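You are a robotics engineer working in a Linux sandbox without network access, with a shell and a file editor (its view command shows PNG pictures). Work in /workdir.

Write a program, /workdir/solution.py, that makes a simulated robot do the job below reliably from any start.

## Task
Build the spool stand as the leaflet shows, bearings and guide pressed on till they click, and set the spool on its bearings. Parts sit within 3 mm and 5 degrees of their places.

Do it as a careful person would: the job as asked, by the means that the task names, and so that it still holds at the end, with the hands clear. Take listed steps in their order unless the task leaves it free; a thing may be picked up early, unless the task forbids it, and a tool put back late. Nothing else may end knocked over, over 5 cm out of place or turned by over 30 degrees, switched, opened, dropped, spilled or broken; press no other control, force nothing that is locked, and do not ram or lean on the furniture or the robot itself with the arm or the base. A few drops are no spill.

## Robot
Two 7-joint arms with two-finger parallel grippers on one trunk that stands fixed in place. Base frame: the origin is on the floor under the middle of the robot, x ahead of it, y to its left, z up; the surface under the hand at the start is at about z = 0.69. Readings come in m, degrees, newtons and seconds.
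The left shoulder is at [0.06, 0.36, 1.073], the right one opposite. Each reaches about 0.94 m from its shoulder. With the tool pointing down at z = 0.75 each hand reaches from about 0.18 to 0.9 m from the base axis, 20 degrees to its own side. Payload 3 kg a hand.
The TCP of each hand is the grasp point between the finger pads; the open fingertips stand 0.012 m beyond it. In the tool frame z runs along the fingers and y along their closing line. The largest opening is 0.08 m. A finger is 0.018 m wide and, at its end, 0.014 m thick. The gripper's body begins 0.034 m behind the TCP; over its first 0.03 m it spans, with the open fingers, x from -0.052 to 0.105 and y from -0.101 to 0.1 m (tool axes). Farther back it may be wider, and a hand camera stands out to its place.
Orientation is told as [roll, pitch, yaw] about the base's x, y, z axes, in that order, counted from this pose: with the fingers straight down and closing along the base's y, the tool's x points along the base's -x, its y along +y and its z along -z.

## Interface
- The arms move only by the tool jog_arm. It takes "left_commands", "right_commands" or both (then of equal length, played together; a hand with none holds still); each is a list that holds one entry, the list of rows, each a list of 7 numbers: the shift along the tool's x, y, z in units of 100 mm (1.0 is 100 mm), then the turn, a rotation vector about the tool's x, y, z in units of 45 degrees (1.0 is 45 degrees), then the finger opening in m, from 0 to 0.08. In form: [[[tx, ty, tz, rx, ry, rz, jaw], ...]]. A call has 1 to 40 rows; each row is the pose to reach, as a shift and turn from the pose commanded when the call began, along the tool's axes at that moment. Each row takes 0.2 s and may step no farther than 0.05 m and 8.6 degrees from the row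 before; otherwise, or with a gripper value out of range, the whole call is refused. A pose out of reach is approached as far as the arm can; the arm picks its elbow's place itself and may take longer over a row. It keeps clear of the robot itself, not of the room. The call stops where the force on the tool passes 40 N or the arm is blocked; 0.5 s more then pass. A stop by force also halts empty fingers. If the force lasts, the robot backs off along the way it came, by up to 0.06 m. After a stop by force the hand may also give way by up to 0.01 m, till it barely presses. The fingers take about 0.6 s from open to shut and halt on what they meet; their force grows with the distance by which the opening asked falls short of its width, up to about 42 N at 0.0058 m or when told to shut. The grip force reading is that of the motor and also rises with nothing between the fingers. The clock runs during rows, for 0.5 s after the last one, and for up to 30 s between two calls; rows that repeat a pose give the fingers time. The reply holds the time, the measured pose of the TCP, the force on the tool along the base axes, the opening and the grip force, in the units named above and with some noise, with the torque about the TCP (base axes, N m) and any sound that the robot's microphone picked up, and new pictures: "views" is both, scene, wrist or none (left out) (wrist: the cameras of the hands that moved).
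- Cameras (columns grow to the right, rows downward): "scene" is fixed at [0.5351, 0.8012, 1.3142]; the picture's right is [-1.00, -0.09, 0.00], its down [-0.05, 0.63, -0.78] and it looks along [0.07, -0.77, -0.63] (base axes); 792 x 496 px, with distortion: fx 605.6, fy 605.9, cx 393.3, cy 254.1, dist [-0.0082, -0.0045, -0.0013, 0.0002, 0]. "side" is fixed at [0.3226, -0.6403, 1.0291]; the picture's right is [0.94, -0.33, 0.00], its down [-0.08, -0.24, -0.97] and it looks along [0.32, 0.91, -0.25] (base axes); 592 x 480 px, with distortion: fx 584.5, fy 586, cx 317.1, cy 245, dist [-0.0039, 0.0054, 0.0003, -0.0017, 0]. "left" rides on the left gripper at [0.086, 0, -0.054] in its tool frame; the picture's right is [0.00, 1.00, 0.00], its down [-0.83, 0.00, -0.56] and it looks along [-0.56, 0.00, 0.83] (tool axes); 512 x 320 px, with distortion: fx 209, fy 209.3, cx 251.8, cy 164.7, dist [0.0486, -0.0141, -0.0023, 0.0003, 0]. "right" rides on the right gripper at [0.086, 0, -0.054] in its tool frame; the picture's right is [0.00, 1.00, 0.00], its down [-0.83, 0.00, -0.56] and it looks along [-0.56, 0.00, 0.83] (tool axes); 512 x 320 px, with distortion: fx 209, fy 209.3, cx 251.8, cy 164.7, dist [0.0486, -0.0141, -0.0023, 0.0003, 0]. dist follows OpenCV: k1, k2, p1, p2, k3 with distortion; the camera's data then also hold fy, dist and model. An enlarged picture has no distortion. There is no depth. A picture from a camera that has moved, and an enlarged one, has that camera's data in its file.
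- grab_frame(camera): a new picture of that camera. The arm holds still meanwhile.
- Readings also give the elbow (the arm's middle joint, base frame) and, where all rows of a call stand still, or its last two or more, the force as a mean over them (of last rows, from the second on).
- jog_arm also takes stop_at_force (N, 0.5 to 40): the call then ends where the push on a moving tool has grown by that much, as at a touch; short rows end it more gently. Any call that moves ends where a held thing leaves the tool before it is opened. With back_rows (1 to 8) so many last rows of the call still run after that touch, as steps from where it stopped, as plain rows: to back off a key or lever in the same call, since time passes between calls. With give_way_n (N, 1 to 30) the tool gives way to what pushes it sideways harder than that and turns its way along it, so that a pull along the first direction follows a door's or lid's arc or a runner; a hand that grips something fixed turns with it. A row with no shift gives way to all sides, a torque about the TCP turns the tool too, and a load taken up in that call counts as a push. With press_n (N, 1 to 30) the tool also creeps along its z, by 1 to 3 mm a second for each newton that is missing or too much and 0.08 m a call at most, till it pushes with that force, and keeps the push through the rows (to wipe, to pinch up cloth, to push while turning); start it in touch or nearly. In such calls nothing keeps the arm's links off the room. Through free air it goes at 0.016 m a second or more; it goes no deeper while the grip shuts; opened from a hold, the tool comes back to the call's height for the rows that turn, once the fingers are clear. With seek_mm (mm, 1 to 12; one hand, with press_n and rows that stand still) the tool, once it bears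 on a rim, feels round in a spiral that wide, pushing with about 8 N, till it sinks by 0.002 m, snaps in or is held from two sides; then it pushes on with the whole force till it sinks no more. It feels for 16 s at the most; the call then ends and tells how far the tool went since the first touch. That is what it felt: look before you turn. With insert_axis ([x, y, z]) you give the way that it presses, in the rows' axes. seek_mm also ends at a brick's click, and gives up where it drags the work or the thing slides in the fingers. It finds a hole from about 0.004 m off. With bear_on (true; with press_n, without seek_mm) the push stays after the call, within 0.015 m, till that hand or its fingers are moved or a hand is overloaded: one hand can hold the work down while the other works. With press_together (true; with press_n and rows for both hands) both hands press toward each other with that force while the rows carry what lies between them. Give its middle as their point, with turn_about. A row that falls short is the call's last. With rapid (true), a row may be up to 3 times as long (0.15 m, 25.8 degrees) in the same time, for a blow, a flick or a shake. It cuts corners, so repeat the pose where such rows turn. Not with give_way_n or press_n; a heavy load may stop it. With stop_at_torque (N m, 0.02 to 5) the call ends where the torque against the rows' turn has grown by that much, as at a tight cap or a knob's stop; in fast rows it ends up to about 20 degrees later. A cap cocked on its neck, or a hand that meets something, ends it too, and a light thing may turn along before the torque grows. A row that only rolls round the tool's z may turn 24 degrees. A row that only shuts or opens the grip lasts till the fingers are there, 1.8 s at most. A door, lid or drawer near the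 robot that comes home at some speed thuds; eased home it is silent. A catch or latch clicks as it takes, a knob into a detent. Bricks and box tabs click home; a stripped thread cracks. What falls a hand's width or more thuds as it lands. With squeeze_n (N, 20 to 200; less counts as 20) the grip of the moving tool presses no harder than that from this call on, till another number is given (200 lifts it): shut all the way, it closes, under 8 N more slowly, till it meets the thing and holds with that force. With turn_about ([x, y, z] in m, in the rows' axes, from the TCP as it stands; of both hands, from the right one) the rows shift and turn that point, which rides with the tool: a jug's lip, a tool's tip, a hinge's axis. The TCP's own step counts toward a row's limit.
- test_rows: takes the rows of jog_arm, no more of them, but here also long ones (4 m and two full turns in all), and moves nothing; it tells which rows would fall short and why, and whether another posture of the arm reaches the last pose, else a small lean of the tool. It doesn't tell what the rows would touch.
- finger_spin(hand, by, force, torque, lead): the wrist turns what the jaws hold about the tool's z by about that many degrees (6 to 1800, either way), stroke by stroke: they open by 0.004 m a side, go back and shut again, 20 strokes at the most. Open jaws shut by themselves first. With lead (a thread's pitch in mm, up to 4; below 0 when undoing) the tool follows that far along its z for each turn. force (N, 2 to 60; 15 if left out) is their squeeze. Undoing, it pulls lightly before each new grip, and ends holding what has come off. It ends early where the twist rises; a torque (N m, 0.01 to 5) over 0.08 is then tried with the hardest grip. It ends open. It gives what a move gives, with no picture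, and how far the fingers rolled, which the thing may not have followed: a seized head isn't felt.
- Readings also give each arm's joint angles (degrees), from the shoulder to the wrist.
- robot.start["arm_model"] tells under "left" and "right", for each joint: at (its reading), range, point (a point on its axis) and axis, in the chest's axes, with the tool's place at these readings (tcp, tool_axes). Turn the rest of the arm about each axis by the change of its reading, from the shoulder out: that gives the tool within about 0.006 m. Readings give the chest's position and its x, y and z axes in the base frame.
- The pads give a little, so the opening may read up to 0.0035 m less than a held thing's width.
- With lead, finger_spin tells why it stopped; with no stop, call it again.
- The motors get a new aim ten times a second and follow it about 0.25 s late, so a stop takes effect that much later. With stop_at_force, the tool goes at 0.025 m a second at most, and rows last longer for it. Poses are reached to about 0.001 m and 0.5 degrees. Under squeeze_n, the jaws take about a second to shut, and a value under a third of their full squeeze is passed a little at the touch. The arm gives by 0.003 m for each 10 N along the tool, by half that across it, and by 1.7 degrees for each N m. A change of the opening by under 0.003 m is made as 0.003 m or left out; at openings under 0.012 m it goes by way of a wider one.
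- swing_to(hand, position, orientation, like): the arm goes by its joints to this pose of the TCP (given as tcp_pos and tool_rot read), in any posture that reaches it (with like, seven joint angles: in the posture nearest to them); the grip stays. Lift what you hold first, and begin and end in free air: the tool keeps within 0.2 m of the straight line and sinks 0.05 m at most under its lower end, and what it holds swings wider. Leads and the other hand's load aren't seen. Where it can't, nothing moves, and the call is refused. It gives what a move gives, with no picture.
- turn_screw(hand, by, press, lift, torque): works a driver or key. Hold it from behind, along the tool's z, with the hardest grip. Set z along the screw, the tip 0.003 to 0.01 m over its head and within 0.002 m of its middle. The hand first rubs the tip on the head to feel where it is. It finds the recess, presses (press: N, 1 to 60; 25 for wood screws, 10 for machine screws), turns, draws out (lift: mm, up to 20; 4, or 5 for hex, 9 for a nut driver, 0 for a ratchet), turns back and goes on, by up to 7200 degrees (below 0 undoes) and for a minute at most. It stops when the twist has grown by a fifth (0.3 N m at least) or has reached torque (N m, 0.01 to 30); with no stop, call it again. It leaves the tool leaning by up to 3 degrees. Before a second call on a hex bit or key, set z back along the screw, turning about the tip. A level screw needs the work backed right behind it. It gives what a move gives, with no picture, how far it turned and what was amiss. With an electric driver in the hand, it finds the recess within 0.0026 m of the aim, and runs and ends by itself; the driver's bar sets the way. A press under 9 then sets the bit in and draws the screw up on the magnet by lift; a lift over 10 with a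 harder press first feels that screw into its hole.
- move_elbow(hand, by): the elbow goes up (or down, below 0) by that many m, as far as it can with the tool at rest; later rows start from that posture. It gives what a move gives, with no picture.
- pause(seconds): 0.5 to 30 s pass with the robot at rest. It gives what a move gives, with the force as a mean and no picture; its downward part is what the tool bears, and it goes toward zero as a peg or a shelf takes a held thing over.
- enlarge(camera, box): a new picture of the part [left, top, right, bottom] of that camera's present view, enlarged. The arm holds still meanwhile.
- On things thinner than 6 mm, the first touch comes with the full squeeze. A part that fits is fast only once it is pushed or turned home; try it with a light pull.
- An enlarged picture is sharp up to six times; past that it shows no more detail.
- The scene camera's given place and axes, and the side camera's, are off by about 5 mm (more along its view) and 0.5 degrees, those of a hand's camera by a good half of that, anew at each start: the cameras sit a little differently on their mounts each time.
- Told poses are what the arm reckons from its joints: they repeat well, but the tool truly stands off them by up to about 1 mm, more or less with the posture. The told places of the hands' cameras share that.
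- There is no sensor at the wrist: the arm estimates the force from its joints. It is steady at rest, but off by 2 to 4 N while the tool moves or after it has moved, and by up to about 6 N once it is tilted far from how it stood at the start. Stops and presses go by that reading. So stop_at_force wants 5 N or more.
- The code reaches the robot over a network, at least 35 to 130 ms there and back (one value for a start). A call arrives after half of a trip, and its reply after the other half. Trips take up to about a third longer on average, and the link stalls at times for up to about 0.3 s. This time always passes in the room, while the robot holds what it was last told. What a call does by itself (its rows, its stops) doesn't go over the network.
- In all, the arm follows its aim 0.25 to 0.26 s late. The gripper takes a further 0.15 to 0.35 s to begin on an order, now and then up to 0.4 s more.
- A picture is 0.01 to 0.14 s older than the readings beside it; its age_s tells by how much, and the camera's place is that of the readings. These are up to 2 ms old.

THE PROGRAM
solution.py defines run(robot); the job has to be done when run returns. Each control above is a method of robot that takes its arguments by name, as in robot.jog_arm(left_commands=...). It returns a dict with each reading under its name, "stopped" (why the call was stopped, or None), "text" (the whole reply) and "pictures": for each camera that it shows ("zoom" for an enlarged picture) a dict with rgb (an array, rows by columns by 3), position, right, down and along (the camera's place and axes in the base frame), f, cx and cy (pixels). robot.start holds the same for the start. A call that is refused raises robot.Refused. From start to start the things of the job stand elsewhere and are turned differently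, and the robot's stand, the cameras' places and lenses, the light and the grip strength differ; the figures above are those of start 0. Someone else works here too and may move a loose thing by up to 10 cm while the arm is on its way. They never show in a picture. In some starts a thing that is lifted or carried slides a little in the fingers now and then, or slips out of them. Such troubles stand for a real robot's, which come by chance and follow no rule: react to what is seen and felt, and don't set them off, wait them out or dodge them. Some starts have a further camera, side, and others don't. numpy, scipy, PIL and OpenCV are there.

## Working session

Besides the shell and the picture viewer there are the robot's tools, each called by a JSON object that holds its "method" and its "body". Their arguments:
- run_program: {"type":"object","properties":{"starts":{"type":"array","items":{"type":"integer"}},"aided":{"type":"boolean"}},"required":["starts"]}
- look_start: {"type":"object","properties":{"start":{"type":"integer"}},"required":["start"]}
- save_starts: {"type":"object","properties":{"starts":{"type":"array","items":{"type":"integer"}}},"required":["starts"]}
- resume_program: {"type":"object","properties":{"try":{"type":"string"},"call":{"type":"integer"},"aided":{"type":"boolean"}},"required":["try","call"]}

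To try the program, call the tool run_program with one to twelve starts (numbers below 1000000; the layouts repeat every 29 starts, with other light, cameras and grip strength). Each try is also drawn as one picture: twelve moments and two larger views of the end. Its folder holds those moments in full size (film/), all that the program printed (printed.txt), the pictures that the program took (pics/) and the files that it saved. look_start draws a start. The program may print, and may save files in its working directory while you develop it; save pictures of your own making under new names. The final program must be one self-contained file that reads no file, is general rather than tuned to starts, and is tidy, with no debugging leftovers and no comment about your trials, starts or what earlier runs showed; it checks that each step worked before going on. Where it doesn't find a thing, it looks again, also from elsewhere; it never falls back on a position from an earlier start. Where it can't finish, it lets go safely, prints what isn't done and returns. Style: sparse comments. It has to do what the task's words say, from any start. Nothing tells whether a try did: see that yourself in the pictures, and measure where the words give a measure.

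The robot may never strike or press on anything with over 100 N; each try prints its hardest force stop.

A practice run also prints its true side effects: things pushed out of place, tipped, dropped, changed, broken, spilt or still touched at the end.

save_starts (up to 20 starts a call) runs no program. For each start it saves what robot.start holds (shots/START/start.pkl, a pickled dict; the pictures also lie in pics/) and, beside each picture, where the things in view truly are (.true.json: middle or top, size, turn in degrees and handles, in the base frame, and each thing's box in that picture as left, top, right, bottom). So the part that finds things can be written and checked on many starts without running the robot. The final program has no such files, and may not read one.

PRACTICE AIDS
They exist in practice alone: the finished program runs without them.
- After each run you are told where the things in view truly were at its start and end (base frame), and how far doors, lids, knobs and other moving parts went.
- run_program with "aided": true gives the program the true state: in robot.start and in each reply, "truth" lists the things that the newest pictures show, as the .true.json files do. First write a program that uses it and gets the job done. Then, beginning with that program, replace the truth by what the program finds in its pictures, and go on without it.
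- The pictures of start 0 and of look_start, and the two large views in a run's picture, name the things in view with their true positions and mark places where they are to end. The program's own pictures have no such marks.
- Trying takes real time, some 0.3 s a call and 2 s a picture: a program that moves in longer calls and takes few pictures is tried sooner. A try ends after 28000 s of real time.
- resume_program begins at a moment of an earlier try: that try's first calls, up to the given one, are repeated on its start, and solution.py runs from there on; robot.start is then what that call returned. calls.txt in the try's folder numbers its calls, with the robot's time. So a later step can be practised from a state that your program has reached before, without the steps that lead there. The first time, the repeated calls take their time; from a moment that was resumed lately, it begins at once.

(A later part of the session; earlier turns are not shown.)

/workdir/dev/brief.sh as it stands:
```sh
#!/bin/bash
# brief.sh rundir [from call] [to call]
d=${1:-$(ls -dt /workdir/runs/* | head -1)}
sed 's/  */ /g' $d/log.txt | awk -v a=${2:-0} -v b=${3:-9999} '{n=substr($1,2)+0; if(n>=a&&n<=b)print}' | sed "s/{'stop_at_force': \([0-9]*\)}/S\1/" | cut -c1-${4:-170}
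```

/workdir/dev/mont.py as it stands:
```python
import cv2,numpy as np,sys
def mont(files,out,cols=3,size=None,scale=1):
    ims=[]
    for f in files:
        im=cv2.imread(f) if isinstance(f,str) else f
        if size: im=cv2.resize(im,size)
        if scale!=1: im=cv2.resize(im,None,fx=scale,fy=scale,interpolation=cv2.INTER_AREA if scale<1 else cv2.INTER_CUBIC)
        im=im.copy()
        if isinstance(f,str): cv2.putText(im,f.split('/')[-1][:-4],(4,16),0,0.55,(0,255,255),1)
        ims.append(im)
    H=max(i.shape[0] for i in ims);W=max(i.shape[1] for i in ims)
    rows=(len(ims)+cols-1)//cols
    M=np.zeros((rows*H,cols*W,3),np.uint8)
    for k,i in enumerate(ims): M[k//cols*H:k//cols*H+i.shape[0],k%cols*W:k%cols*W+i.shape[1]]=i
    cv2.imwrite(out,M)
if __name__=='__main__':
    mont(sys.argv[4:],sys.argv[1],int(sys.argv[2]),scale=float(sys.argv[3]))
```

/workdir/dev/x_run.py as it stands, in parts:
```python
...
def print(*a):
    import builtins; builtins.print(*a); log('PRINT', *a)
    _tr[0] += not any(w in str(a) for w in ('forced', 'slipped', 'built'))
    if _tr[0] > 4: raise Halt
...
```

```bash
cd /workdir; sed -n 331,650p src/h_job.py; cat src/z_run.py
```

```text
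    """A part's pose, in the axes of its hole, when it leans on a corner of its foot."""
    return shift(*corner) @ turn("x", -np.sign(corner[1]) * roll) @ turn("y", np.sign(corner[0]) * pitch) @ shift(*-corner)


def frame_corner(s):
    return np.array([-s * 0.06, PLATE / 2, 0])


def spool_grasp(lean):
    return turn("y", lean / 2) @ hold((0, 0, 0.054), 0, lean / 2)


class Job(Bench):
    def fetch_bearing(self):
        """Takes the nearest bearing; first those that are not on a peg."""
        def pegged(bearing):
            return abs(bearing.height - PEG_LEVEL) < 1e-6

        for bearing in sorted(self.room.all("bearing"), key=lambda b: (not b.askew, pegged(b), -b.place[1])):
            grasps = round_grasps(-0.0035 * UP, 0.008 if pegged(bearing) else 0.0098)
            if not pegged(bearing):
                grasps += [grasp @ shift(x, 0, 0) for x in (-0.0035, 0.0035) for grasp in grasps[:72]]
            try:
                return self.pick(self.left, bearing, grasps, 0.04, (0.017, 0.024))
            except NoRoom:
                continue
            except Missing:
                self.room.things.remove(bearing)
        for bearing in itertools.filterfalse(pegged, self.room.all("bearing")):
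            self.nudge(bearing)
        raise Trouble("no loose bearing is to be had")

    def set_bearing(self, frame, pin):
        """After a miss it tries further along the camera's view, where the picture tells least."""
        arm = self.left

        def tool(yaw, height, along=0):
            at = frame.level @ flat(*pin + UP * (PIN_TOP + BEARING_HEIGHT + height), yaw) @ inv(arm.load.at)
            return shift(*heading(bearing_of(at[:3, 0])) * along) @ at

        yaw = 30 * self.best(arm, [tool(yaw, 0) for yaw in range(0, 360, 30)], 0.034, [frame])
        self.travel(arm, tool(yaw, 0.012))
        for along in (0, 0.0012, -0.0012, 0.0024, -0.0024):
            self.see_load(arm)
            self.see(arm, frame)
            arm.move(tool(yaw, 0.002, along), step=0.003)
            if self.lower(arm, tool(yaw, -0.006, along), 8, MM) < 0.0035:
                return self.let_go(arm, 0.034, 0.015)
            arm.move(tool(yaw, 0.012), step=0.004)
        raise Trouble("the bearing does not go onto its pin")

    def check_pins(self, frame):
        """The gaps of a frame's bearings. A bearing that lies cocked on a pin is noted as a loose one."""
        arm, tools = self.left, [raised(frame.level @ frame_grasps(s)[0], 0.05) for s in (-1, 1)]
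        self.travel(arm, tools[self.best(arm, tools, OPEN)], OPEN)
        picture = self.see(arm, frame)
        gaps = bearing_gaps(picture, frame.at)
        frame.points = frame_cloud([gap is not None for gap in gaps])
        for pin in (put(frame.level, pin + UP * 0.016) for pin, gap in zip(PINS, gaps) if gap is None and self.troubled):
            at, share = any_bearing(picture, pin, 0.012)
            if share > AGREEMENT["bearing"]:
                twins = [bearing for bearing in self.room.all("bearing") if apart(bearing.at, at)[0] < 0.018]
                self.room.things = [thing for thing in self.room.things if thing not in twins] + [Thing("bearing", at, askew=True)]
        return gaps

    def fit_bearings(self, frame):
        """Each bearing is pressed at least once: one that has merely dropped onto its pin looks seated."""
        for again in range(4):
            gaps = self.check_pins(frame)
            if again and all(gap is not None and gap < 0.0012 for gap in gaps):
                return
            for pin, gap in zip(PINS, gaps):
                if gap is None:
                    self.fetch_bearing()
                    frame.points = np.concatenate([frame.points, CLOUDS["bearing"] + pin + UP * BEARING_TOP])
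                    self.set_bearing(frame, pin)
                if not again or gap is None or gap >= 0.0012:
                    self.press(put(frame.level, pin + UP * BEARING_TOP), range(0, 360, 30), 0.012, 34, frame)
        raise Trouble("the bearings do not go home")

    def insert_cost(self, hole, corner, pitch, grasp):
        tools = [self.base.level @ hole @ at @ grasp for at in (np.eye(4), leaning(corner, 12, pitch))]
        return self.costs(self.left, tools, 0.03, [self.base]).clip(0, 500).sum()

    def insert(self, hole, foot, corner, pitch, moves):
        """Corner first: it dips into the hole till it touches; then the moves draw it against the walls and stand it up.

        A move gives mm beyond the hole's corner, mm below the touch, roll and pitch. Where they jam, the moves are
        repeated higher up. Returns how deep the part then goes."""
        arm, sign = self.left, np.sign(corner)

        def tool(dx, dy, depth, roll=0, tip=0):
            at = shift(*np.array([sign[0] * dx, sign[1] * dy, -depth]) * MM) @ leaning(corner, roll, tip)
            return self.base.level @ hole @ at @ inv(arm.load.at @ foot)

        arm.move(tool(-2.5, -2.5, -12, 12, pitch), step=0.004)
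        touch = 4 - self.lower(arm, tool(-2.5, -2.5, 4, 12, pitch), 6, MM) / MM
        way = [np.linspace(a, b, 5)[1:] for a, b in zip([(-2.5, -2.5, 0, 12, pitch), *moves], moves)]
        for level in (touch, touch - 2):
            if not arm.feel(*(tool(*move + (0, 0, level, 0, 0)) for move in np.concatenate(way)), step=MM, stop_at_force=25):
                break
        return 0.008 - self.lower(arm, tool(moves[-1][0] - 0.5, moves[-1][1] - 0.5, 8), 8, MM)

    def fetch_frame(self, hole):
        """Fits a frame's bearings, lifts it and passes it to the right hand."""
        left, right = self.arms
        if not self.room.all("frame"):
            raise Trouble("no loose frame is in sight")
        frame = min(self.room.all("frame"), key=lambda frame: (not frame.askew, frame.place[1]))
        if not frame.askew:
            self.fit_bearings(frame)
        self.fitted = True
        s = min((-1, 1), key=lambda s: self.insert_cost(hole, frame_corner(s), 5, inv(FRAME_FOOT) @ frame_grasps(s)[2]))
        waist, end = frame_grasps(s)[:2] if tilt_of(frame.level) < 90 else (OVER @ g for g in frame_grasps(-s)[:2])
        self.pick(left, frame, self.waist_grasps(frame, s), 0.036, (0.015, 0.025))
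        self.travel(left, FRAME_MEETING @ inv(waist) @ inv(left.load.at))
        self.see_load(left)
        self.hand_over(left, right, end, 0.03, (0.004, 0.011), 0.036)

    def pass_frame_back(self):
        """The right hand turns the frame for the left one to take upright. Half-way, the left camera sees its face."""
        left, right = self.arms
        faces = frame_grasps(np.sign(inv(right.load.at)[0, 3]))[2]
        left.move(FRAME_MEETING @ shift(0, 0, -0.09))
        right.move(FRAME_MEETING @ inv(faces) @ turn("x", -36) @ inv(right.load.at))
        self.see_load(right, left)
        right.move(FRAME_MEETING @ inv(faces) @ inv(right.load.at))
        self.hand_over(right, left, faces, 0.03, (0.004, 0.011), 0.03)
        self.travel(right, REST["right"])

    def stand_frame(self, hole):
        arm = self.left
        if not (arm.load or self.right.load):
            self.clear_frames()
            self.place_base()
            self.fetch_frame(hole)
        if not arm.load:
            self.pass_frame_back()
        for _ in range(3):
            self.travel(arm, self.base.level @ raised(hole, 0.016) @ inv(arm.load.at @ FRAME_FOOT))
            self.see_load(arm)
            self.see(arm, self.base)
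            if self.insert(hole, FRAME_FOOT, frame_corner(-np.sign(arm.load.at[0, 0])), 5, INTO_SLOT) > 0.0045:
                arm.feel(raised(arm.aim, 0.003), step=0.003)
                return self.let_go(arm, 0.022, 0.045)
        raise Trouble("the frame does not go into its slot")

    def build_side(self, side):
        """A press on the frame's waist tells whether it is in its slot; one that stands proud is set in anew."""
        arm, hole = self.left, flat(SLOT_X, side * SLOT_Y, 0, 90 - 90 * side)
        seat = raised(hole, -SLOT_DEPTH) @ inv(FRAME_FOOT)
        for frame in self.room.all("frame"):
            off = inv(self.base.level @ seat) @ frame.at
            if off[1, 1] > 0.9 and np.linalg.norm(off[:3, 3]) < 0.018:
                self.room.things.remove(frame)
                self.built[side] = Thing("frame", seat)
        for _ in range(3):
            if side not in self.built:
                self.stand_frame(hole)
                self.built[side] = Thing("frame", seat)
            self.see(arm, self.base)
            yaw = bearing_of(self.base.at[:3, 0])
            proud = self.press(put(self.base.level @ seat, 0.02 * Y), (yaw, yaw + 180), 0, 15, self.base)
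            if abs(proud) < 0.002:
                self.fitted = False
                return
            del self.built[side]
            if proud < 0:
                break
            self.room.things.append(Thing("frame", self.base.level @ raised(seat, proud), askew=True))
            self.pick(arm, self.room.things[-1], [shift(0, MM, 0) @ frame_grasps(s)[2] for s in (-1, 1)], 0.024, (0.004, 0.011))
        raise Trouble("the frame does not sit in its slot")

    def feel_foot(self, beside):
        """The camera sees the held guide edge-on; a touch on the base tells how far along that view its foot is."""
        arm = self.left
        self.travel(arm, self.base.level @ raised(beside, 0.016) @ inv(arm.load.at))
        self.see_load(arm)
        self.see(arm, self.base)
        tool = self.base.level @ beside @ inv(arm.load.at)
        longer = self.lower(arm, raised(tool, -0.012), 6, MM) - 0.012
        view = arm.load.place - arm.mount[:3, 3]
        arm.load.at = shift(*view * longer / -(tool[2, :3] @ view)) @ arm.load.at
        arm.feel(raised(arm.aim, 0.006), step=0.004)

    def stand_guide(self):
        arm = self.left
        if not arm.load:
            guide = self.room.one("guide")
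            for _ in range(5):
                guide = self.move_aside(guide) if guide.askew else guide
            grasps = [hold((0, 0, 0.062), yaw, lean) for yaw in (90, -90) for lean in range(0, 41, 5)]
            self.pick(arm, guide, grasps, 0.034, (0.006, 0.013))
        holes = [flat(SOCKET_X, 0, 0, yaw) for yaw in (0, 180)]
        corners = np.array(list(itertools.product((-0.005, 0.005), (-0.005, 0.005), [0])))
        hole, corner = min(itertools.product(holes, corners), key=lambda way: self.insert_cost(*way, 12, inv(arm.load.at)))
        near_side = np.sign(put(inv(self.base.level @ hole), arm.shoulder)[1])
        for _ in range(4):
            self.feel_foot(hole @ shift(0, -0.016 * near_side, 0))
            depth = self.insert(hole, np.eye(4), corner, 12, INTO_SOCKET)
            if depth > 0.0025:
                self.built["guide"] = Thing("guide", shift(SOCKET_X, 0, -SOCKET_DEPTH))
                self.push_down(raised(arm.aim, depth - SOCKET_DEPTH), 34)
                return self.let_go(arm, 0.03, 0.04)
        raise Trouble("the guide does not go into its socket")

    def plant_guide(self):
        arm = self.left
        if "guide" not in self.built:
            arm.sounds = ""
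            self.stand_guide()
        if "snap" not in arm.sounds:
            top = put(self.base.level, (SOCKET_X, 0, EYE + 0.011 - SOCKET_DEPTH))
            if abs(self.press(top, range(0, 360, 30), 0, 38, self.base)) > 0.002:
                del self.built["guide"]
                raise Trouble("the guide does not click home")

    def fetch_spool(self):
        left, right = self.arms
        spool, widths = self.room.one("spool"), (0.04, 0.05)
        grasps = [spool_grasp(lean) @ flip for lean in range(-50, 51, 5) for flip in (np.eye(4), FLIP)]
        if self.costs(left, [spool.level @ g for g in grasps], OPEN, [spool]).min() < 60:
            return self.pick(left, spool, grasps, OPEN, widths)
        self.travel(left, REST["left"])
        self.pick(right, spool, grasps, OPEN, widths)
        self.travel(right, SPOOL_MEETING @ turn("y", -50) @ spool_grasp(0))
        self.see_load(right)
        at = right.pose @ right.load.at
        wanted = pose(SPOOL_MEETING[:3, :3], at[:3, 3]) @ turn("y", 50) @ spool_grasp(0) @ FLIP
        self.hand_over(right, left, inv(at) @ wanted, OPEN, widths, OPEN)
        self.travel(right, REST["right"])

    def spool_seated(self):
        arm, spool, seat = self.left, self.room.one("spool"), self.seat
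        if apart(spool.at, seat)[0] > 0.04:
            return False
        views = [raised(seat @ spool_grasp(lean) @ flip, 0.06) for lean in (0, 20, -20) for flip in (np.eye(4), FLIP)]
        self.travel(arm, min(views, key=lambda view: self.costs(arm, [view], OPEN)[0] + apart(view, arm.aim)[1]), OPEN)
        self.see(arm, spool)
        off = inv(seat) @ spool.at
        return (abs(off[:3, 3]) < (0.012, 0.008, 0.006)).all() and abs(off[1, 1]) > np.cos(np.radians(5))

    def lower_spool(self):
        """One flange first, which pushes its frame upright, as the frames can lean inward."""
        arm = self.left
        seats = [flat(SLOT_X, 0, SPOOL_HEIGHT, yaw) @ turn("y", roll) for yaw in (0, 180) for roll in range(-180, 180, 10)]
        seat = seats[self.best(arm, [self.base.level @ at @ inv(arm.load.at) for at in seats], OPEN, [self.base])]

        def tool(side, out, up, roll=0):
            pivot = np.array([SLOT_X, side * 0.023, 0.025])
            tilt = shift(*pivot + (0, side * out * MM, up * MM)) @ turn("x", -side * roll) @ shift(*-pivot)
            return self.base.level @ tilt @ seat @ inv(arm.load.at)

        views = [tool(side, 130, 20) @ shift(0.04, 0, 0) for side in (1, -1)]
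        views.sort(key=lambda view: self.costs(arm, [view], arm.width)[0] + 100 * apart(view, arm.aim)[0])
        for side in (1, -1, 1):
            self.travel(arm, views[0])
            self.see_load(arm)
            if np.linalg.norm(arm.load.place) > 0.063:
                raise Trouble("the spool has slid out to the fingertips")
            self.see(arm, self.base)
            self.travel(arm, tool(side, -4, 30, 12))
            arm.feel(tool(side, -4, 7.5, 12), tool(side, 3.5, 7.5, 12), tool(side, 3.5, 7.5), tool(side, 0.5, 5), step=0.0015)
            if self.lower(arm, tool(side, 0.3, -7), 7, MM) < 0.011:
                self.room.things.append(Thing("spool", arm.pose @ arm.load.at, askew=True))
                return self.let_go(arm, OPEN, 0.05)
            arm.feel(tool(side, 0, 40), step=0.005)
        raise Trouble("the spool does not go between the frames")

    def load_spool(self):
        if not self.left.load:
            if self.spool_seated():
                return
            self.fetch_spool()
        self.lower_spool()
        if not self.spool_seated():
            raise Trouble("the spool does not rest on its bearings")

    def attempt(self, name, step):
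        trouble = None
        for _ in range(TRIES):
            try:
                if trouble:
                    load = self.left.load
                    self.recover(isinstance(trouble, Missing) and load and load.kind != "bearing")
                step()
                return True
            except self.mishaps as why:
                trouble = why
                print(f"{name}: {why}")
        return False

    def withdraw(self):
        for arm in self.arms:
            with contextlib.suppress(*self.mishaps):
                self.back_off(arm)
            with contextlib.suppress(*self.mishaps):
                if arm.load:
                    self.put_away(arm)
            with contextlib.suppress(*self.mishaps):
                if arm.load:
                    self.lower(arm, raised(arm.aim, TABLE - put(arm.pose, arm.load.cloud)[:, 2].min() - 0.01), 6)
                    self.let_go(arm, min(OPEN, arm.width + 0.016))
                self.travel(arm, REST[arm.name])

    def work(self):
        steps = [("finding the parts", lambda: (self.calibrate(), self.look_round())),
                 ("the first frame", lambda: self.build_side(1)), ("the second frame", lambda: self.build_side(-1)),
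                 ("the guide", self.plant_guide), ("the spool", self.load_spool)]
        while steps and self.attempt(*steps[0]):
            del steps[0]
        self.withdraw()
        print("Not done: " + ", ".join(name for name, _ in steps) if steps else "The stand is built and carries the spool.")


def run(robot):
    Job(robot).work()
```

```bash
cd /workdir; ls runs | tail -12; ls runs/053_start56 | head -60; ls runs/053_start56/pics | tail -30; cat dev/res.sh dev/x_run.py dev/hooks.py dev/x_drop.py dev/off.py
```

```text
051_start49
052_start48
052_start49
053_start48
053_start50
053_start51
053_start52
053_start53
053_start54
053_start55
053_start56
054_start56
calls.txt
film
film.png
fit001.pkl
fit001_0.jpg
fit002.pkl
fit002_0.jpg
fit003.pkl
fit003_0.jpg
fit004.pkl
fit004_0.jpg
fit005.pkl
fit005_0.jpg
fit006.pkl
fit006_0.jpg
fit007.pkl
fit007_0.jpg
fit008.pkl
fit008_0.jpg
fit009.pkl
fit009_0.jpg
fit010.pkl
fit010_0.jpg
fit011.pkl
fit011_0.jpg
fit012.pkl
fit012_0.jpg
fit013.pkl
fit013_0.jpg
fit014.pkl
fit014_0.jpg
fit015.pkl
fit015_0.jpg
fit016.pkl
fit016_0.jpg
fit017.pkl
fit017_0.jpg
fit018.pkl
fit018_0.jpg
fit019.pkl
fit019_0.jpg
fit020.pkl
fit020_0.jpg
fit021.pkl
fit021_0.jpg
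fit022.pkl
fit022_0.jpg
fit023.pkl
fit023_0.jpg
fit024.pkl
fit024_0.jpg
fit025.pkl
fit025_0.jpg
fit026.pkl
fit026_0.jpg
fit027.pkl
fit027_0.jpg
fit028.pkl
fit028_0.jpg
fit029.pkl
333_zoom.json
333_zoom.png
334_zoom.json
334_zoom.png
335_zoom.json
335_zoom.png
343_zoom.json
343_zoom.png
344_zoom.json
344_zoom.png
345_zoom.json
345_zoom.png
353_zoom.json
353_zoom.png
354_zoom.json
354_zoom.png
355_zoom.json
355_zoom.png
363_zoom.json
363_zoom.png
364_zoom.json
364_zoom.png
365_zoom.json
365_zoom.png
375_zoom.json
375_zoom.png
376_zoom.json
376_zoom.png
377_zoom.json
377_zoom.png
#!/bin/bash
# res.sh run call firststep laststep+1 'DROPS dict'
echo "RES = ('$1', $2, $3, $4); DROPS = ${5:-{\}}" > /tmp/drops.py; /workdir/dev/mk.sh dev/hooks.py /tmp/drops.py dev/x_drop.py dev/x_run.py dev/x_res.py

class Halt(Exception): pass
_tr=[0]
def print(*a):
    import builtins; builtins.print(*a); log('PRINT', *a)
    _tr[0] += not any(w in str(a) for w in ('forced', 'slipped', 'built'))
    if _tr[0] > 4: raise Halt
def run(robot):
    try: Job(Spy(robot)).work()
    except Halt: pass


# ---- development hooks
import pickle, time as _time
np.set_printoptions(precision=2, suppress=True, linewidth=200)
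_log = open('log.txt', 'w'); _n = [0]; _calls=[0]
def log(*a):
    __import__('builtins').print(f'[{_calls[0]}]', *a, file=_log); _log.flush()
def P(p):
    return f'{np.round(p[:3,3]*1000,2)} rpy{np.round(Rotation.from_matrix(p[:3,:3]).as_euler("xyz",degrees=True),2)}'
_fit = fit
def fit(picture, shape, guess, slack, reach, *a, **k):
    pictures = [picture]
    at, share = _fit(picture, shape, guess, slack, reach, *a, **k)
    _n[0] += 1
    for j, p in enumerate(pictures):
        im = p.rgb[:, :, ::-1].clip(0, 255).astype(np.uint8).copy()
        pt = shape.seen_from(put(inv(at), p.camera[:3, 3]))[0]
        for u in p.project(put(at, pt)):
            if abs(u).max() < 5000: cv2.circle(im, tuple(np.round(u).astype(int)), 1, (0, 255, 0), -1)
        cv2.putText(im, f'{share:.2f}', (440, 15), 0, 0.5, (0, 255, 255))
        cv2.imwrite(f'fit{_n[0]:03d}_{j}.jpg', im)
    d = untwist(inv(guess) @ at)
    log(f'fit{_n[0]}', shape.colour, f'share {share:.2f}', P(at), 'moved', d[:3] * 1000, np.degrees(d[3:]))
    pickle.dump(([dict(vars(p), rgb=p.rgb.clip(0,255).astype(np.uint8)) for p in pictures], guess, slack, reach, at), open(f'fit{_n[0]:03d}.pkl', 'wb'))
    return at, share
class Spy:
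    def __init__(s, robot): s.robot, s.start, s.Refused = robot, robot.start, robot.Refused; s.truth = list(robot.start.get('truth', []))
    def __getattr__(s, name):
        def call(**k):
            r = getattr(s.robot, name)(**k); _calls[0] += 1
            if r.get('truth'): s.truth = r['truth']
            if name not in ('enlarge', 'grab_frame', 'test_rows'):
                h = k.get('hand') or ('left' if 'left_commands' in k else 'right')
                extra = [l for l in r['text'].split('\n') if not l.startswith(('time', 'left_', 'right_', 'chest','stops so far')) and 'joints allow' not in l]
                log('   ', name[:3], h[0], f"t={r['time']}", np.array(r[h + '_tcp_pos']) * 1000, np.array(r[h + '_tool_rot']), 'F', np.array(r[h + '_ft_force']), 'w', r[h + '_gripper_width'], 'q', np.array(r[h + '_joint angles']).astype(int)[[2, 3, 6]], *(['HEARD', {a: b for a, b in r.items() if 'heard' in a or 'sound' in a}] if 'heard' in r['text'] else []),
                    {a: b for a, b in k.items() if 'commands' not in a} or '', ' | '.join(extra).replace('the force on the tool changed by as much as was asked; the commanded pose now lies on the row\'s line, as far along as the tool got','touch')[:300])
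            return r
        return call
def truth(robot, name):
    return [t for t in robot.start['truth'] if name in t['name']]
def tframe(t):
    return flat(*t['centre'][:2], 0.694, t['yaw']) @ shift(0, -0.025, 0)
def tool(point, yaw, lean=0):
    return flat(*point, yaw) @ turn('y', lean) @ DOWN
def snap(arm, name, points=None, margin=0.01):
    p = arm.photo(points, margin); cv2.imwrite(name + '.png', p.rgb[:, :, ::-1].clip(0, 255).astype(np.uint8)); return p
def settle(arm, target, tol=0.15 * MM):
    for _ in range(5):
        e = target[:3, 3] - arm.pose[:3, 3]
        if np.linalg.norm(e) < tol: break
        arm.move(shift(*e) @ arm.aim)
def resumed(robot, n):
    robot = Spy(robot); s = pickle.load(open(f'/workdir/shots/{n}/start.pkl', 'rb'))
    robot.start = {**s, **{k: v for k, v in robot.start.items() if k != 'pictures'}}
    return robot

_near = fit_near
def fit_near(picture, shape, guess, slack, reach, others):
    global fit
    at, share = fit(picture, shape, guess, slack, reach)
    if share < 0.72:
        keep, fit = fit, _fit
        far, more = _near(picture, shape, guess, slack, reach, others); fit = keep
        if more > share + 0.01: log('<< near', round(share, 2), round(more, 2), np.round(apart(guess, far), 3)); fit(picture, shape, far, slack, reach / 4); return far, more
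    return at, share
def _traced(cls, name):
    f = getattr(cls, name)
    def g(self, *a, **k):
        log('>>', name, *[getattr(x, 'kind', getattr(x, 'name', '')) or (x if isinstance(x, (int, float)) else '') for x in a])
        if name in _SAVE: save_state(self)
        try: r = f(self, *a, **k)
        except Trouble as e: log('!!', name, e); raise
        if name in ('look_round',): log('ROOM', *[f'{t.kind}{np.round(t.place*1000).astype(int)}{bearing_of(t.at[:3,0]):.0f}' + (f'/tilt{tilt_of(t.at):.0f}' if t.askew else '') for t in self.room.things if t.kind not in ('cradle','leaflet','board') and abs(t.height-PEG_LEVEL)>1e-6])
        if name == 'make_out': log('<< make_out', a[0].kind, P(a[0].at), a[0].askew, f'tilt {tilt_of(a[0].at):.0f}')
        if name == 'spool_seated' and self.room.all('spool'): log('<< seated', r, P(inv(self.base.level @ shift(SLOT_X, 0, SPOOL_HEIGHT)) @ self.room.one('spool').at))
        if name in ('press', 'lower', 'insert'): log('<<', name, round(float(r) * 1000, 2))
        return r
    setattr(cls, name, g)
for _name in 'nudge check_pins look_round move_aside put_away make_out place_base fit_bearings fetch_bearing set_bearing insert build_side plant_guide load_spool press lower pick hand_over set_down see_load recover feel_foot find_bearings fetch_frame pass_frame_back spool_seated lower_spool'.split(): _traced(Job, _name)
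_SAVE = 'move_aside place_base fit_bearings set_bearing build_side plant_guide load_spool hand_over recover feel_foot insert look_round'.split()
_gaps = bearing_gaps
def bearing_gaps(*a):
    r = _gaps(*a); log('<< gaps', [x if x is None else round(float(x) * 1000, 2) for x in r]); return r
_quiet = [False]
_any = any_pose
def any_pose(picture, kind):
    global fit
    keep, fit = fit, _fit
    t = _time.time(); at, share = _any(picture, kind); fit = keep
    _n[0] += 1; log(f'any{_n[0]}', kind, f'share {share:.2f} {_time.time()-t:.1f}s')
    pickle.dump(([dict(vars(picture), rgb=picture.rgb.clip(0,255).astype(np.uint8))], kind, None, None, at), open(f'any{_n[0]:03d}.pkl', 'wb'))
    im = picture.rgb[:, :, ::-1].clip(0, 255).astype(np.uint8).copy(); im[picture.hidden > 0] //= 2
    if at is not None:
        for u in picture.project(put(at, SHAPES[kind].seen_from(put(inv(at), picture.camera[:3, 3]))[0])): cv2.circle(im, tuple(np.round(u).astype(int)), 1, (0, 255, 0), -1)
    cv2.putText(im, f'{share:.2f}', (440, 15), 0, 0.5, (0, 255, 255)); cv2.imwrite(f'any{_n[0]:03d}.jpg', im)
    return at, share
def _dump(t): return t and (t.kind, t.at, t.askew, t.height)
def _undump(d):
    if d: t = Thing(*d[:3]); t.height = d[3]; return t
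def save_state(j):
    pics = {a.name: dict(j.left.robot.start['pictures'][a.name], rgb=None) for a in j.arms}
    pickle.dump(dict(pics=pics, top=j.room.top, fitted=j.fitted, things=[_dump(t) for t in j.room.things], built={k: _dump(t) for k, t in j.built.items()}, readings={k: v for k, v in j.left.readings.items() if k not in ('pictures', 'truth')},
        arms=[dict(mount=a.mount, white=a.white, aim=a.aim, jaw=a.jaw, held=getattr(a, 'held', 0), load=_dump(a.load)) for a in j.arms]), open(f'state{_calls[0]:03d}.pkl', 'wb'))
def restore(robot, run, call):
    st = pickle.load(open(f'/workdir/runs/{run}/state{call:03d}.pkl', 'rb')); robot = Spy(robot); _calls[0] = call
    robot.start = {**st['readings'], **robot.start, 'pictures': {k: dict(p, rgb=np.zeros((320, 512, 3))) for k, p in st['pics'].items()}}
    j = Job(robot); j.troubled = True; j.room.top, j.fitted = st["top"], st["fitted"]; j.room.things = [_undump(t) for t in st['things']]; j.built.update({k: _undump(t) for k, t in st['built'].items()})
    for b in j.room.all('base'): b.parts = j.built.values()
    for a, d in zip(j.arms, st['arms']): a.__dict__.update(d, load=_undump(d['load']))
    return j
_play = Arm.play
def play(self, path, **o):
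    r = _play(self, path, **o)
    d = self.pose[:3, 3] - self.aim[:3, 3]
    if np.linalg.norm(d) > 0.0015: log('      off', np.round(d * 1000, 1), round(apart(self.aim, self.pose)[1], 1))
    return r
Arm.play = play
def _once(name):
    f = globals()[name]
    def g(picture, *a):
        global fit
        if fit is _fit: return f(picture, *a)
        keep, fit = fit, _fit
        try: at, share = f(picture, *a)
        finally: fit = keep
        _n[0] += 1; log(f'fit{_n[0]}', name, f'share {share:.2f}', P(at), f'tilt {tilt_of(at):.0f}')
        im = picture.rgb[:, :, ::-1].clip(0, 255).astype(np.uint8).copy()
        for u in picture.project(BEARING.points(at)):
            if abs(u).max() < 5000: cv2.circle(im, tuple(np.round(u).astype(int)), 1, (0, 255, 0), -1)
        cv2.putText(im, f'{share:.2f}', (440, 15), 0, 0.5, (0, 255, 255)); cv2.imwrite(f'fit{_n[0]:03d}_0.jpg', im)
        pickle.dump(([dict(vars(picture), rgb=picture.rgb.clip(0,255).astype(np.uint8))], a, None, None, at), open(f'fit{_n[0]:03d}.pkl', 'wb'))
        return at, share
    globals()[name] = g
_once('fit_bearing'); _once('any_bearing')

# forced drops (practice only): DROPS[kind] = (how many, most rows after the grip)
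_rng = np.random.default_rng(int(_time.time()))
_left = {k: v[0] for k, v in DROPS.items()}; _rows = {}
_take = Arm.take
def take(self, kind, *a):
    _take(self, kind, *a)
    if not _rows.get('kind') == kind or _rows['n'] is None:
        _rows.update(kind=kind, n=int(_rng.integers(3, DROPS[kind][1])) if _left.get(kind, 0) > 0 and _rng.random() < DROPS[kind][2] else None)
Arm.take = take
_play2 = Arm.play
def play2(self, path, **o):
    if self.load and _rows.get('n') is not None and self.load.kind == _rows['kind']:
        if _rows['n'] < len(path):
            n, kind = max(1, _rows['n']), self.load.kind; _rows['n'] = None; _left[kind] -= 1
            path = path[:n + 4][-999:]; head, path = path[:max(0, len(path) - 20)], path[max(0, len(path) - 20):]
            if head: _play2(self, head)
            back = inv(self.aim); steps = [untwist(back @ p) for p in path]
            rows = [[*map(float, s[:3] * 10), *map(float, np.degrees(s[3:]) / 45), 0.0 if k < len(steps) - 4 else min(0.08, self.held + 0.016)] for k, s in enumerate(steps)]
            rows[-1][6] = min(0.08, self.held + 0.016)
            reply = self.robot.jog_arm(**{self.name + '_commands': [rows + rows[-1:] * 3]}); self.readings.update(reply)
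            self.aim, self.load, self.jaw = (self.pose if reply['stopped'] else path[-1]), None, rows[-1][6]
            log('FORCED DROP', kind, P(self.pose))
            raise Trouble(f'forced drop of the {kind}')
        _rows['n'] -= len(path)
    return _play2(self, path, **o)
Arm.play = play2
_lg = Job.let_go
def _let_go(self, *a): _rows['n'] = None; return _lg(self, *a)
Job.let_go = _let_go
TRIES = 14
from lib import *
class Fake:
    class Refused(Exception): pass
    def __init__(s,n,st):
        s.start={**pickle.load(open(f'/workdir/shots/{n%29 if not os.path.exists(f"/workdir/shots/{n}") else n}/start.pkl','rb')),**st['readings']}
def offline(run,call):
    st=pickle.load(open(f'/workdir/runs/{run}/state{call:03d}.pkl','rb'))
    def und(d):
        if d: t=Thing(*d[:3]); t.height=d[3]; return t
    j=Job(Fake(int(run.split('start')[1]),st)); j.room.top=st['top']; j.fitted=st['fitted']; j.room.things=[und(t) for t in st['things']]; j.built.update({k:und(t) for k,t in st['built'].items()})
    for b in j.room.all('base'): b.parts=j.built.values()
    for a,d in zip(j.arms,st['arms']): a.__dict__.update(d,load=und(d['load']))
    return j
```

```bash
cd /workdir; ls runs/054*/ ; cat dev/x_poke.py; cat dev/lib.py; cat dev/x_res.py
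```

```text
a.png
b.png
c.png
calls.txt
d.png
e.png
f.png
film
film.png
log.txt
pics
printed.txt
solution.py

def run(robot):
    j = restore(robot, '053_start56', 292); arm = j.right; spy = arm.robot
    c = np.array([0.704, -0.045, 0.722]); j.room.things.append(Thing('spool', shift(*c) @ turn('x', 90), True))
    j.travel(arm, hold(c + (0, 0, 0.16), 0), OPEN); snap(arm, 'a'); log([t for t in spy.truth if 'spool' in t['name']])
    j.travel(arm, hold(c + (0, 0.048, 0.07), 0), 0.066); snap(arm, 'b')
    j.travel(arm, hold(c + (0, 0, 0.06), 0), 0)
    log('poke', j.lower(arm, hold(c + (0, 0, 0.0), 0), 8, 0.002)); snap(arm, 'c')
    arm.feel(hold(c + (0, 0, 0.06), 0), step=0.01)
    j.travel(arm, hold(c + (0, 0.048, 0.06), 0), 0.07)
    log('grasp', j.lower(arm, hold(c + (0, 0.048, 0.006), 0), 8, 0.002)); snap(arm, 'd')
    log('width', arm.grip(0)); snap(arm, 'e'); log([t for t in spy.truth if 'spool' in t['name']])
    arm.feel(raised(arm.aim, 0.08), step=0.01); snap(arm, 'f'); log([t for t in spy.truth if 'spool' in t['name']], arm.width)
    spy.grab_frame(camera='scene')
import sys,pickle,glob,os
sys.path.insert(0,'/workdir/dev')
exec(''.join(open(f).read() for f in sorted(glob.glob('/workdir/src/[a-y]_*.py'))))
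from mont import mont
np.set_printoptions(precision=2,suppress=True,linewidth=170)
def loadfit(path):
    ps,guess,slack,reach,at=pickle.load(open(path,'rb')); out=[]
    for d in ps:
        p=Picture.__new__(Picture); p.__dict__.update(d); p.rgb=d['rgb'].astype(np.float32); out.append(p)
    return out,guess,slack,reach,at
def P(p): return f'{np.round(p[:3,3]*1000,2)} rpy{np.round(Rotation.from_matrix(p[:3,:3]).as_euler("xyz",degrees=True),2)}'
def overlay(p,pts,col=(0,255,0),im=None):
    im=p.rgb[:,:,::-1].clip(0,255).astype(np.uint8).copy() if im is None else im
    for u in p.project(pts):
        if abs(u).max()<5000: cv2.circle(im,tuple(np.round(u).astype(int)),1,col,-1)
    return im
def loadsurvey(path):
    ps,T,rd=pickle.load(open(path,'rb')); out=[]
    for d in ps:
        p=Picture.__new__(Picture); p.__dict__.update(d); p.rgb=d['rgb'].astype(np.float32); out.append(p)
    return out,list({(t['name'],tuple(t['centre'])):t for t in T}.values()),rd
import json
from PIL import Image
def loadpic(run,name,arm=0):
    st=pickle.load(open(sorted(glob.glob(f'/workdir/runs/{run}/state*.pkl'))[-1],'rb')); a=st['arms'][arm]
    raw=json.load(open(f'/workdir/runs/{run}/pics/{name}.json')); raw['rgb']=np.array(Image.open(f'/workdir/runs/{run}/pics/{name}.png').convert('RGB'))
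    rot=Rotation.from_matrix(np.stack([raw['right'],raw['down'],raw['along']],1)).as_matrix()
    return Picture(raw,pose(rot,raw['position'])@inv(CAMERA),a['mount'],a['white'])
def run(robot):
    j = restore(robot, RES[0], RES[1])
    steps = [("the first frame", lambda: j.build_side(1)), ("the second frame", lambda: j.build_side(-1)), ("the guide", j.plant_guide), ("the spool", j.load_spool)][RES[2]:RES[3]]
    try:
        while steps and j.attempt(*steps[0]): del steps[0]
        j.withdraw()
    except Halt: pass
```

```bash
cd /workdir; python3 dev/mont.py /tmp/m.png 3 1 runs/054_start56/{a,b,d,f}.png runs/053_start56/pics/{343,344}_zoom.png; cat runs/054_start56/log.txt | cut -c1-260 | tail -22
```

```text
[294] [{'name': 'sample spool', 'centre': [0.704, -0.045, 0.722], 'size': [0.14, 0.14, 0.046], 'yaw': 29.0, 'tilt': 7, 'foot_top_z': [0.687, 0.756]}, {'name': 'spool cradle', 'centre': [0.839, -0.177, 0.698], 'size': [0.1, 0.06, 0.016], 'yaw': 25.0, 'tilt': 0,
[295]     jog r t=688.4 [704.3 -45.5 881.9] [ 0.  -0.1  0.2] F [-1.9 -1.5  1.7] w 0.08 q [15 84 32]  
[296]     jog r t=691.4 [704.2   2.3 792.1] [0.1 0.  0.2] F [-1.9 -2.6  1. ] w 0.066 q [13 75 36]  
[298]     jog r t=692.6 [704.1   2.4 792.2] [0.1 0.  0.2] F [-2.  -2.7  1.1] w 0.066 q [13 75 36]  
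[299]     jog r t=695.2 [704.3 -44.7 782.4] [ 0.1 -0.2 -0.2] F [-2.6 -2.9  1.8] w 0.0 q [14 83 34]  
[299] >> lower right  8 0.002
[300]     jog r t=702.2 [704.8 -44.7 724.3] [ 0.  -0.2 -0.2] F [-1.8 -2.3  5.9] w 0.0 q [12 79 34] {'stop_at_force': 8} 
[300]       off [0.8 0.3 2.3] 0.3
[300] << lower 2.3
[300] poke 0.0023000000000000798
[302]     jog r t=704.5 [703.5 -44.8 782.3] [ 0.1 -0.2 -0.2] F [-1.5 -3.1  0.5] w 0.0 q [13 83 34]  
[303]     jog r t=705.5 [703.5 -44.8 782. ] [ 0.1 -0.2 -0.2] F [-1.7 -3.   0.3] w 0.0 q [13 83 34]  
[304]     jog r t=708.4 [704.    3.  782.1] [ 0.   0.  -0.2] F [-1.9 -2.8  1.9] w 0.0701 q [13 74 37]  
[304] >> lower right  8 0.002
[305]     jog r t=714.8 [704.    3.6 728.1] [ 0.   0.  -0.3] F [-2.2 -3.1  0.6] w 0.0701 q [12 71 37] {'stop_at_force': 8} 
[305] << lower 0.1
[305] grasp 9.999999999998899e-05
[307]     jog r t=717.0 [704.1   3.7 728.6] [-0.2 -0.1  0.1] F [-1.8 -3.3  2.2] w 0.0397 q [12 71 36]  
[307] width 0.0397
[308] [{'name': 'sample spool', 'centre': [0.704, -0.041, 0.721], 'size': [0.14, 0.14, 0.046], 'yaw': 30.0, 'tilt': 7, 'foot_top_z': [0.688, 0.755]}, {'name': 'spool cradle', 'centre': [0.839, -0.177, 0.698], 'size': [0.1, 0.06, 0.016], 'yaw': 25.0, 'tilt': 0,
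[309]     jog r t=719.5 [704.1   3.1 807.9] [0.2 0.  0.1] F [-0.2 -2.4 -2.4] w 0.0397 q [13 76 36]  
[310] [{'name': 'sample spool', 'centre': [0.704, -0.042, 0.8], 'size': [0.14, 0.14, 0.046], 'yaw': 30.0, 'tilt': 7, 'foot_top_z': [0.766, 0.834]}, {'name': 'spool cradle', 'centre': [0.839, -0.177, 0.698], 'size': [0.1, 0.06, 0.016], 'yaw': 25.0, 'tilt': 0, '
```

View /tmp/m.png

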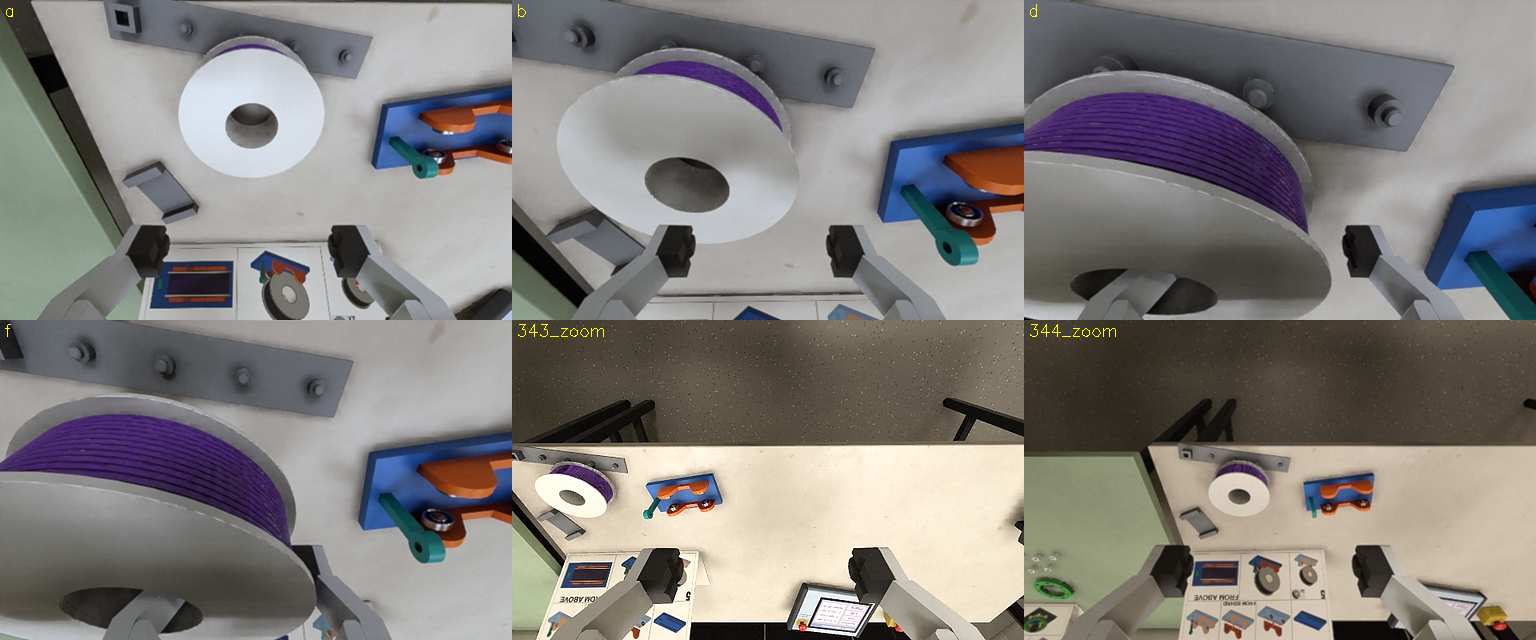

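```bash
cd /workdir; for d in runs/0[3-5]*; do if grep -q "DROPS = {'" $d/solution.py 2>/dev/null; then f=F; else f=N; fi; r=$(grep -c "^RES = " $d/solution.py); s=$(grep -o "the [a-z]* slipped out of the [a-z]*" $d/printed.txt | awk '{print $2"-"$7}' | sort | uniq -c | tr -s ' \n' ' '); echo "$(basename $d) $f res$r $s"; done | awk '$2=="N" && $3=="res0"' | column -c 200
```

```text
bash: column: command not found
```

```bash
cd /workdir; dev/brief.sh runs/053_start56 267 293 200; python3 - <<'E'
import pickle
s=pickle.load(open('/workdir/shots/0/start.pkl','rb')); print(s['arm_model']['left']['range'], s['arm_model']['right']['range'])
E
```

```text
[267] jog l t=615.8 [740.1 130.2 796.1] [ 0.6 24.1 -171.6] F [ 2.8 -0.3 0. ] w 0.0298 q [ 10 97 -112] 
[267] off [ 1. 0.5 -1.4] 0.3
[267] >> load_spool
[267] >> spool_seated
[267] << seated False [395.94 54.48 -27. ] rpy[ 0. 0. 107.15]
[268] jog l t=622.6 [471. 474.8 983.1] [ 2.7 0.3 -11.3] F [ 2.5 -0.1 -2. ] w 0.0298 q [ -7 148 -21] 
[269] jog l t=624.2 [451. 501. 997.2] [-0.2 0. -0.2] F [ 1.8 -1.2 -0.2] w 0.0298 q [ -9 148 -17] 
[269] off [ 1. 1. -2.8] 0.3
[270] jog l t=625.4 [449.7 500.3 999.7] [-0.2 0. 0.3] F [ 1.6 0.7 -0.9] w 0.0298 q [ -9 148 -16] 
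[270] >> pick right spool 0.08 
[271] jog r t=626.5 [ 420.1 -479.6 1020.9] [-0.2 0.1 0. ] F [-1.7 -2. 0.7] w 0.0298 q [-18 152 -10] 
[272] jog r t=634.5 [ 833.6 -174. 864.4] [-0.1 -4.9 25.3] F [-1.3 -2.3 2. ] w 0.08 q [ 3 59 -11] 
[272] off [ 0.3 -0.3 -1.4] 0.2
[273] jog r t=635.8 [ 833.3 -173.8 865.8] [-0.1 -4.9 25.3] F [-1.7 -2.2 1.3] w 0.08 q [ 3 59 -11] 
[274] fit69 purple share 0.88 [ 839.33 -176.45 766.23] rpy[ 0.1 -0. 25.1] moved [ 1.87 -5.08 0.23] [ 0.1 -0. -0.28]
[275] jog r t=637.1 [ 836.9 -177.6 858. ] [-0.1 -4.9 25.3] F [-1.6 -2.2 0.7] w 0.08 q [ 3 57 -11] 
[275] >> lower right 
[276] jog r t=639.9 [ 836.7 -177.7 820.1] [-0.1 -4.9 25.3] F [-0.8 -1.5 2.1] w 0.08 q [ 3 56 -11] S10 
[276] << lower 0.15
[277] jog r t=641.7 [ 836.7 -177.8 820.1] [ 0. -4.9 25.3] F [-0.3 -1.7 1.7] w 0.0459 q [ 3 56 -11] 
[278] jog r t=643.5 [ 836.8 -177.2 844.7] [ 0. -4.8 25.3] F [-1.3 -2.1 -3.9] w 0.0459 q [ 3 57 -11] 
[279] jog r t=645.4 [ 759.5 -145.4 836.1] [ 11.2 -11.7 44.7] F [-1.2 -1.5 1.3] w 0.005 q [ 16 84 -37] stopped in row 7 (right hand): the held thing left the tool; the commanded pose is now the measure
[279] !! load_spool the spool slipped out of the right hand
[279] PRINT the spool: the spool slipped out of the right hand
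[279] >> recover False
[280] mov l t=646.6 [449.8 499.9 999.8] [-0.2 0. 0.3] F [ 2.1 -1.1 0.4] w 0.0298 q [ -9 148 -16] {'hand': 'left', 'by': 0.2} left hand out of reach, approached as far as the arm can: row 1
[281] jog r t=648.2 [ 759.5 -145.6 836.1] [ 11.2 -11.7 44.7] F [-1.4 -1.4 1.5] w 0.0121 q [ 16 84 -37] 
[282] jog r t=650.0 [ 759.3 -162.3 893.7] [ 11.2 -11.7 44.7] F [-1.1 -0.7 -0.6] w 0.0121 q [ 17 86 -37] 
[283] mov r t=650.9 [ 759.3 -162.2 893.4] [ 11.2 -11.7 44.7] F [-1.1 -0.8 -0.7] w 0.0121 q [ 17 86 -37] {'hand': 'right', 'by': 0.2} right hand out of reach, approached as far as the arm can: row 1
[284] jog r t=657.8 [ 420.5 -479.8 1020. ] [-0.1 -0.4 0.1] F [-0.2 -1.7 0.7] w 0.0121 q [ -1 153 -17] 
[284] >> look_round
[285] jog l t=658.8 [449.8 499.9 999.8] [-0.2 0. 0.3] F [ 2.2 0.6 -0.9] w 0.0298 q [ -9 148 -16] 
[286] jog l t=664.8 [ 560. 180.1 1039.8] [0.1 0. 0.1] F [ 1.5 0. -1.4] w 0.0797 q [ 13 124 19] 
[287] jog r t=665.9 [ 420.2 -479.7 1019.9] [-0.1 -0.4 0.1] F [-1.6 -1.1 0.4] w 0.0121 q [ -1 153 -17] 
[288] jog r t=671.9 [ 559.8 -179.7 1040.3] [ 0.2 -0.1 0.1] F [-0.8 -1.9 0.9] w 0.08 q [ 21 124 19] 
[290] fit70 blue share 0.42 [726.02 197.85 706. ] rpy[ 0. 0. 99.51] moved [ 0.23 -6.29 0. ] [ 0. 0. -5.49]
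[290] fit71 blue share 0.49 [726.02 197.75 706. ] rpy[ 0. 0. -80.52] moved [-0.13 6.27 0. ] [ 0. 0. -5.52]
[290] fit72 blue share 0.41 [726.96 196.91 706. ] rpy[ 0. 0. 99.23] moved [-0.92 -6.96 0. ] [ 0. 0. -5.77]
[290] fit73 blue share 0.44 [727.01 197.02 706. ] rpy[ 0. 0. -80.7] moved [0.83 7.03 0. ] [ 0. 0. -5.7]
[291] fit74 blue share 0.46 [727.02 198.5 706. ] rpy[ 0. 0. -80.58] moved [-0.58 1.11 0. ] [ 0. 0. -0.07]
[292] jog r t=679.8 [ 419.6 -480.1 1019.9] [ 0. 0. -0.1] F [-0.9 -0.8 1.3] w 0.08 q [ -1 153 -17] 
[292] ROOM base[727 199 706]-81
[292] >> load_spool
[292] >> spool_seated
[292] !! spool_seated no spool is in sight
[292] !! load_spool no spool is in sight
[292] PRINT the spool: no spool is in sight
[292] >> recover False
[293] mov l t=680.7 [ 559.9 180. 1039.8] [0.1 0. 0.1] F [ 2.7 2. -1.5] w 0.0797 q [ 13 124 19] {'hand': 'left', 'by': 0.2} left hand out of reach, approached as far as the arm can: row 1
[[-164.0, 164.0], [-99.0, 99.0], [-164.0, 164.0], [6.0, 174.0], [-164.0, 164.0], [-33.0, 179.0], [-209.0, 119.0]] [[-164.0, 164.0], [-99.0, 99.0], [-164.0, 164.0], [6.0, 174.0], [-164.0, 164.0], [-33.0, 179.0], [-209.0, 119.0]]
```

```bash
cd /workdir; for d in runs/0[3-5]*; do if grep -q "DROPS = {'" $d/solution.py 2>/dev/null; then f=F; else f=N; fi; r=$(grep -c "^RES = " $d/solution.py); s=$(grep -o "the [a-z]* slipped out of the [a-z]*" $d/printed.txt | awk '{print $2"-"substr($7,1,1)}' | sort | uniq -c | tr -s ' \n' ' '); echo "$(basename $d) $f res$r $s"; done | awk '$2=="N" && $3=="res0" {$2="";$3=""; printf "%s; ", $0}'
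```

```text
034_start14  ; 035_start15  ; 042_start19  ; 042_start20   1 bearing-l; 042_start21  ; 042_start22  ; 042_start23  ; 042_start24  ; 043_start0  ; 044_start19  ; 045_start19  ; 046_start19  ; 046_start25   1 frame-l; 046_start26  ; 046_start27  ; 046_start28  ; 047_start41  ; 047_start42  ; 047_start43   6 frame-l; 048_start42  ; 048_start43   1 bearing-l; 049_start43  ; 050_start43  ; 051_start44  ; 051_start45  ; 051_start46   1 bearing-l 1 frame-l; 051_start47   1 bearing-l; 051_start48  ; 051_start49  ; 052_start48  ; 052_start49   2 frame-l; 053_start48  ; 053_start50   1 frame-l; 053_start51  ; 053_start52  ; 053_start53   2 bearing-l; 053_start54  ; 053_start55   1 bearing-l 1 frame-l; 053_start56   1 spool-r; 054_start56  ; 
```

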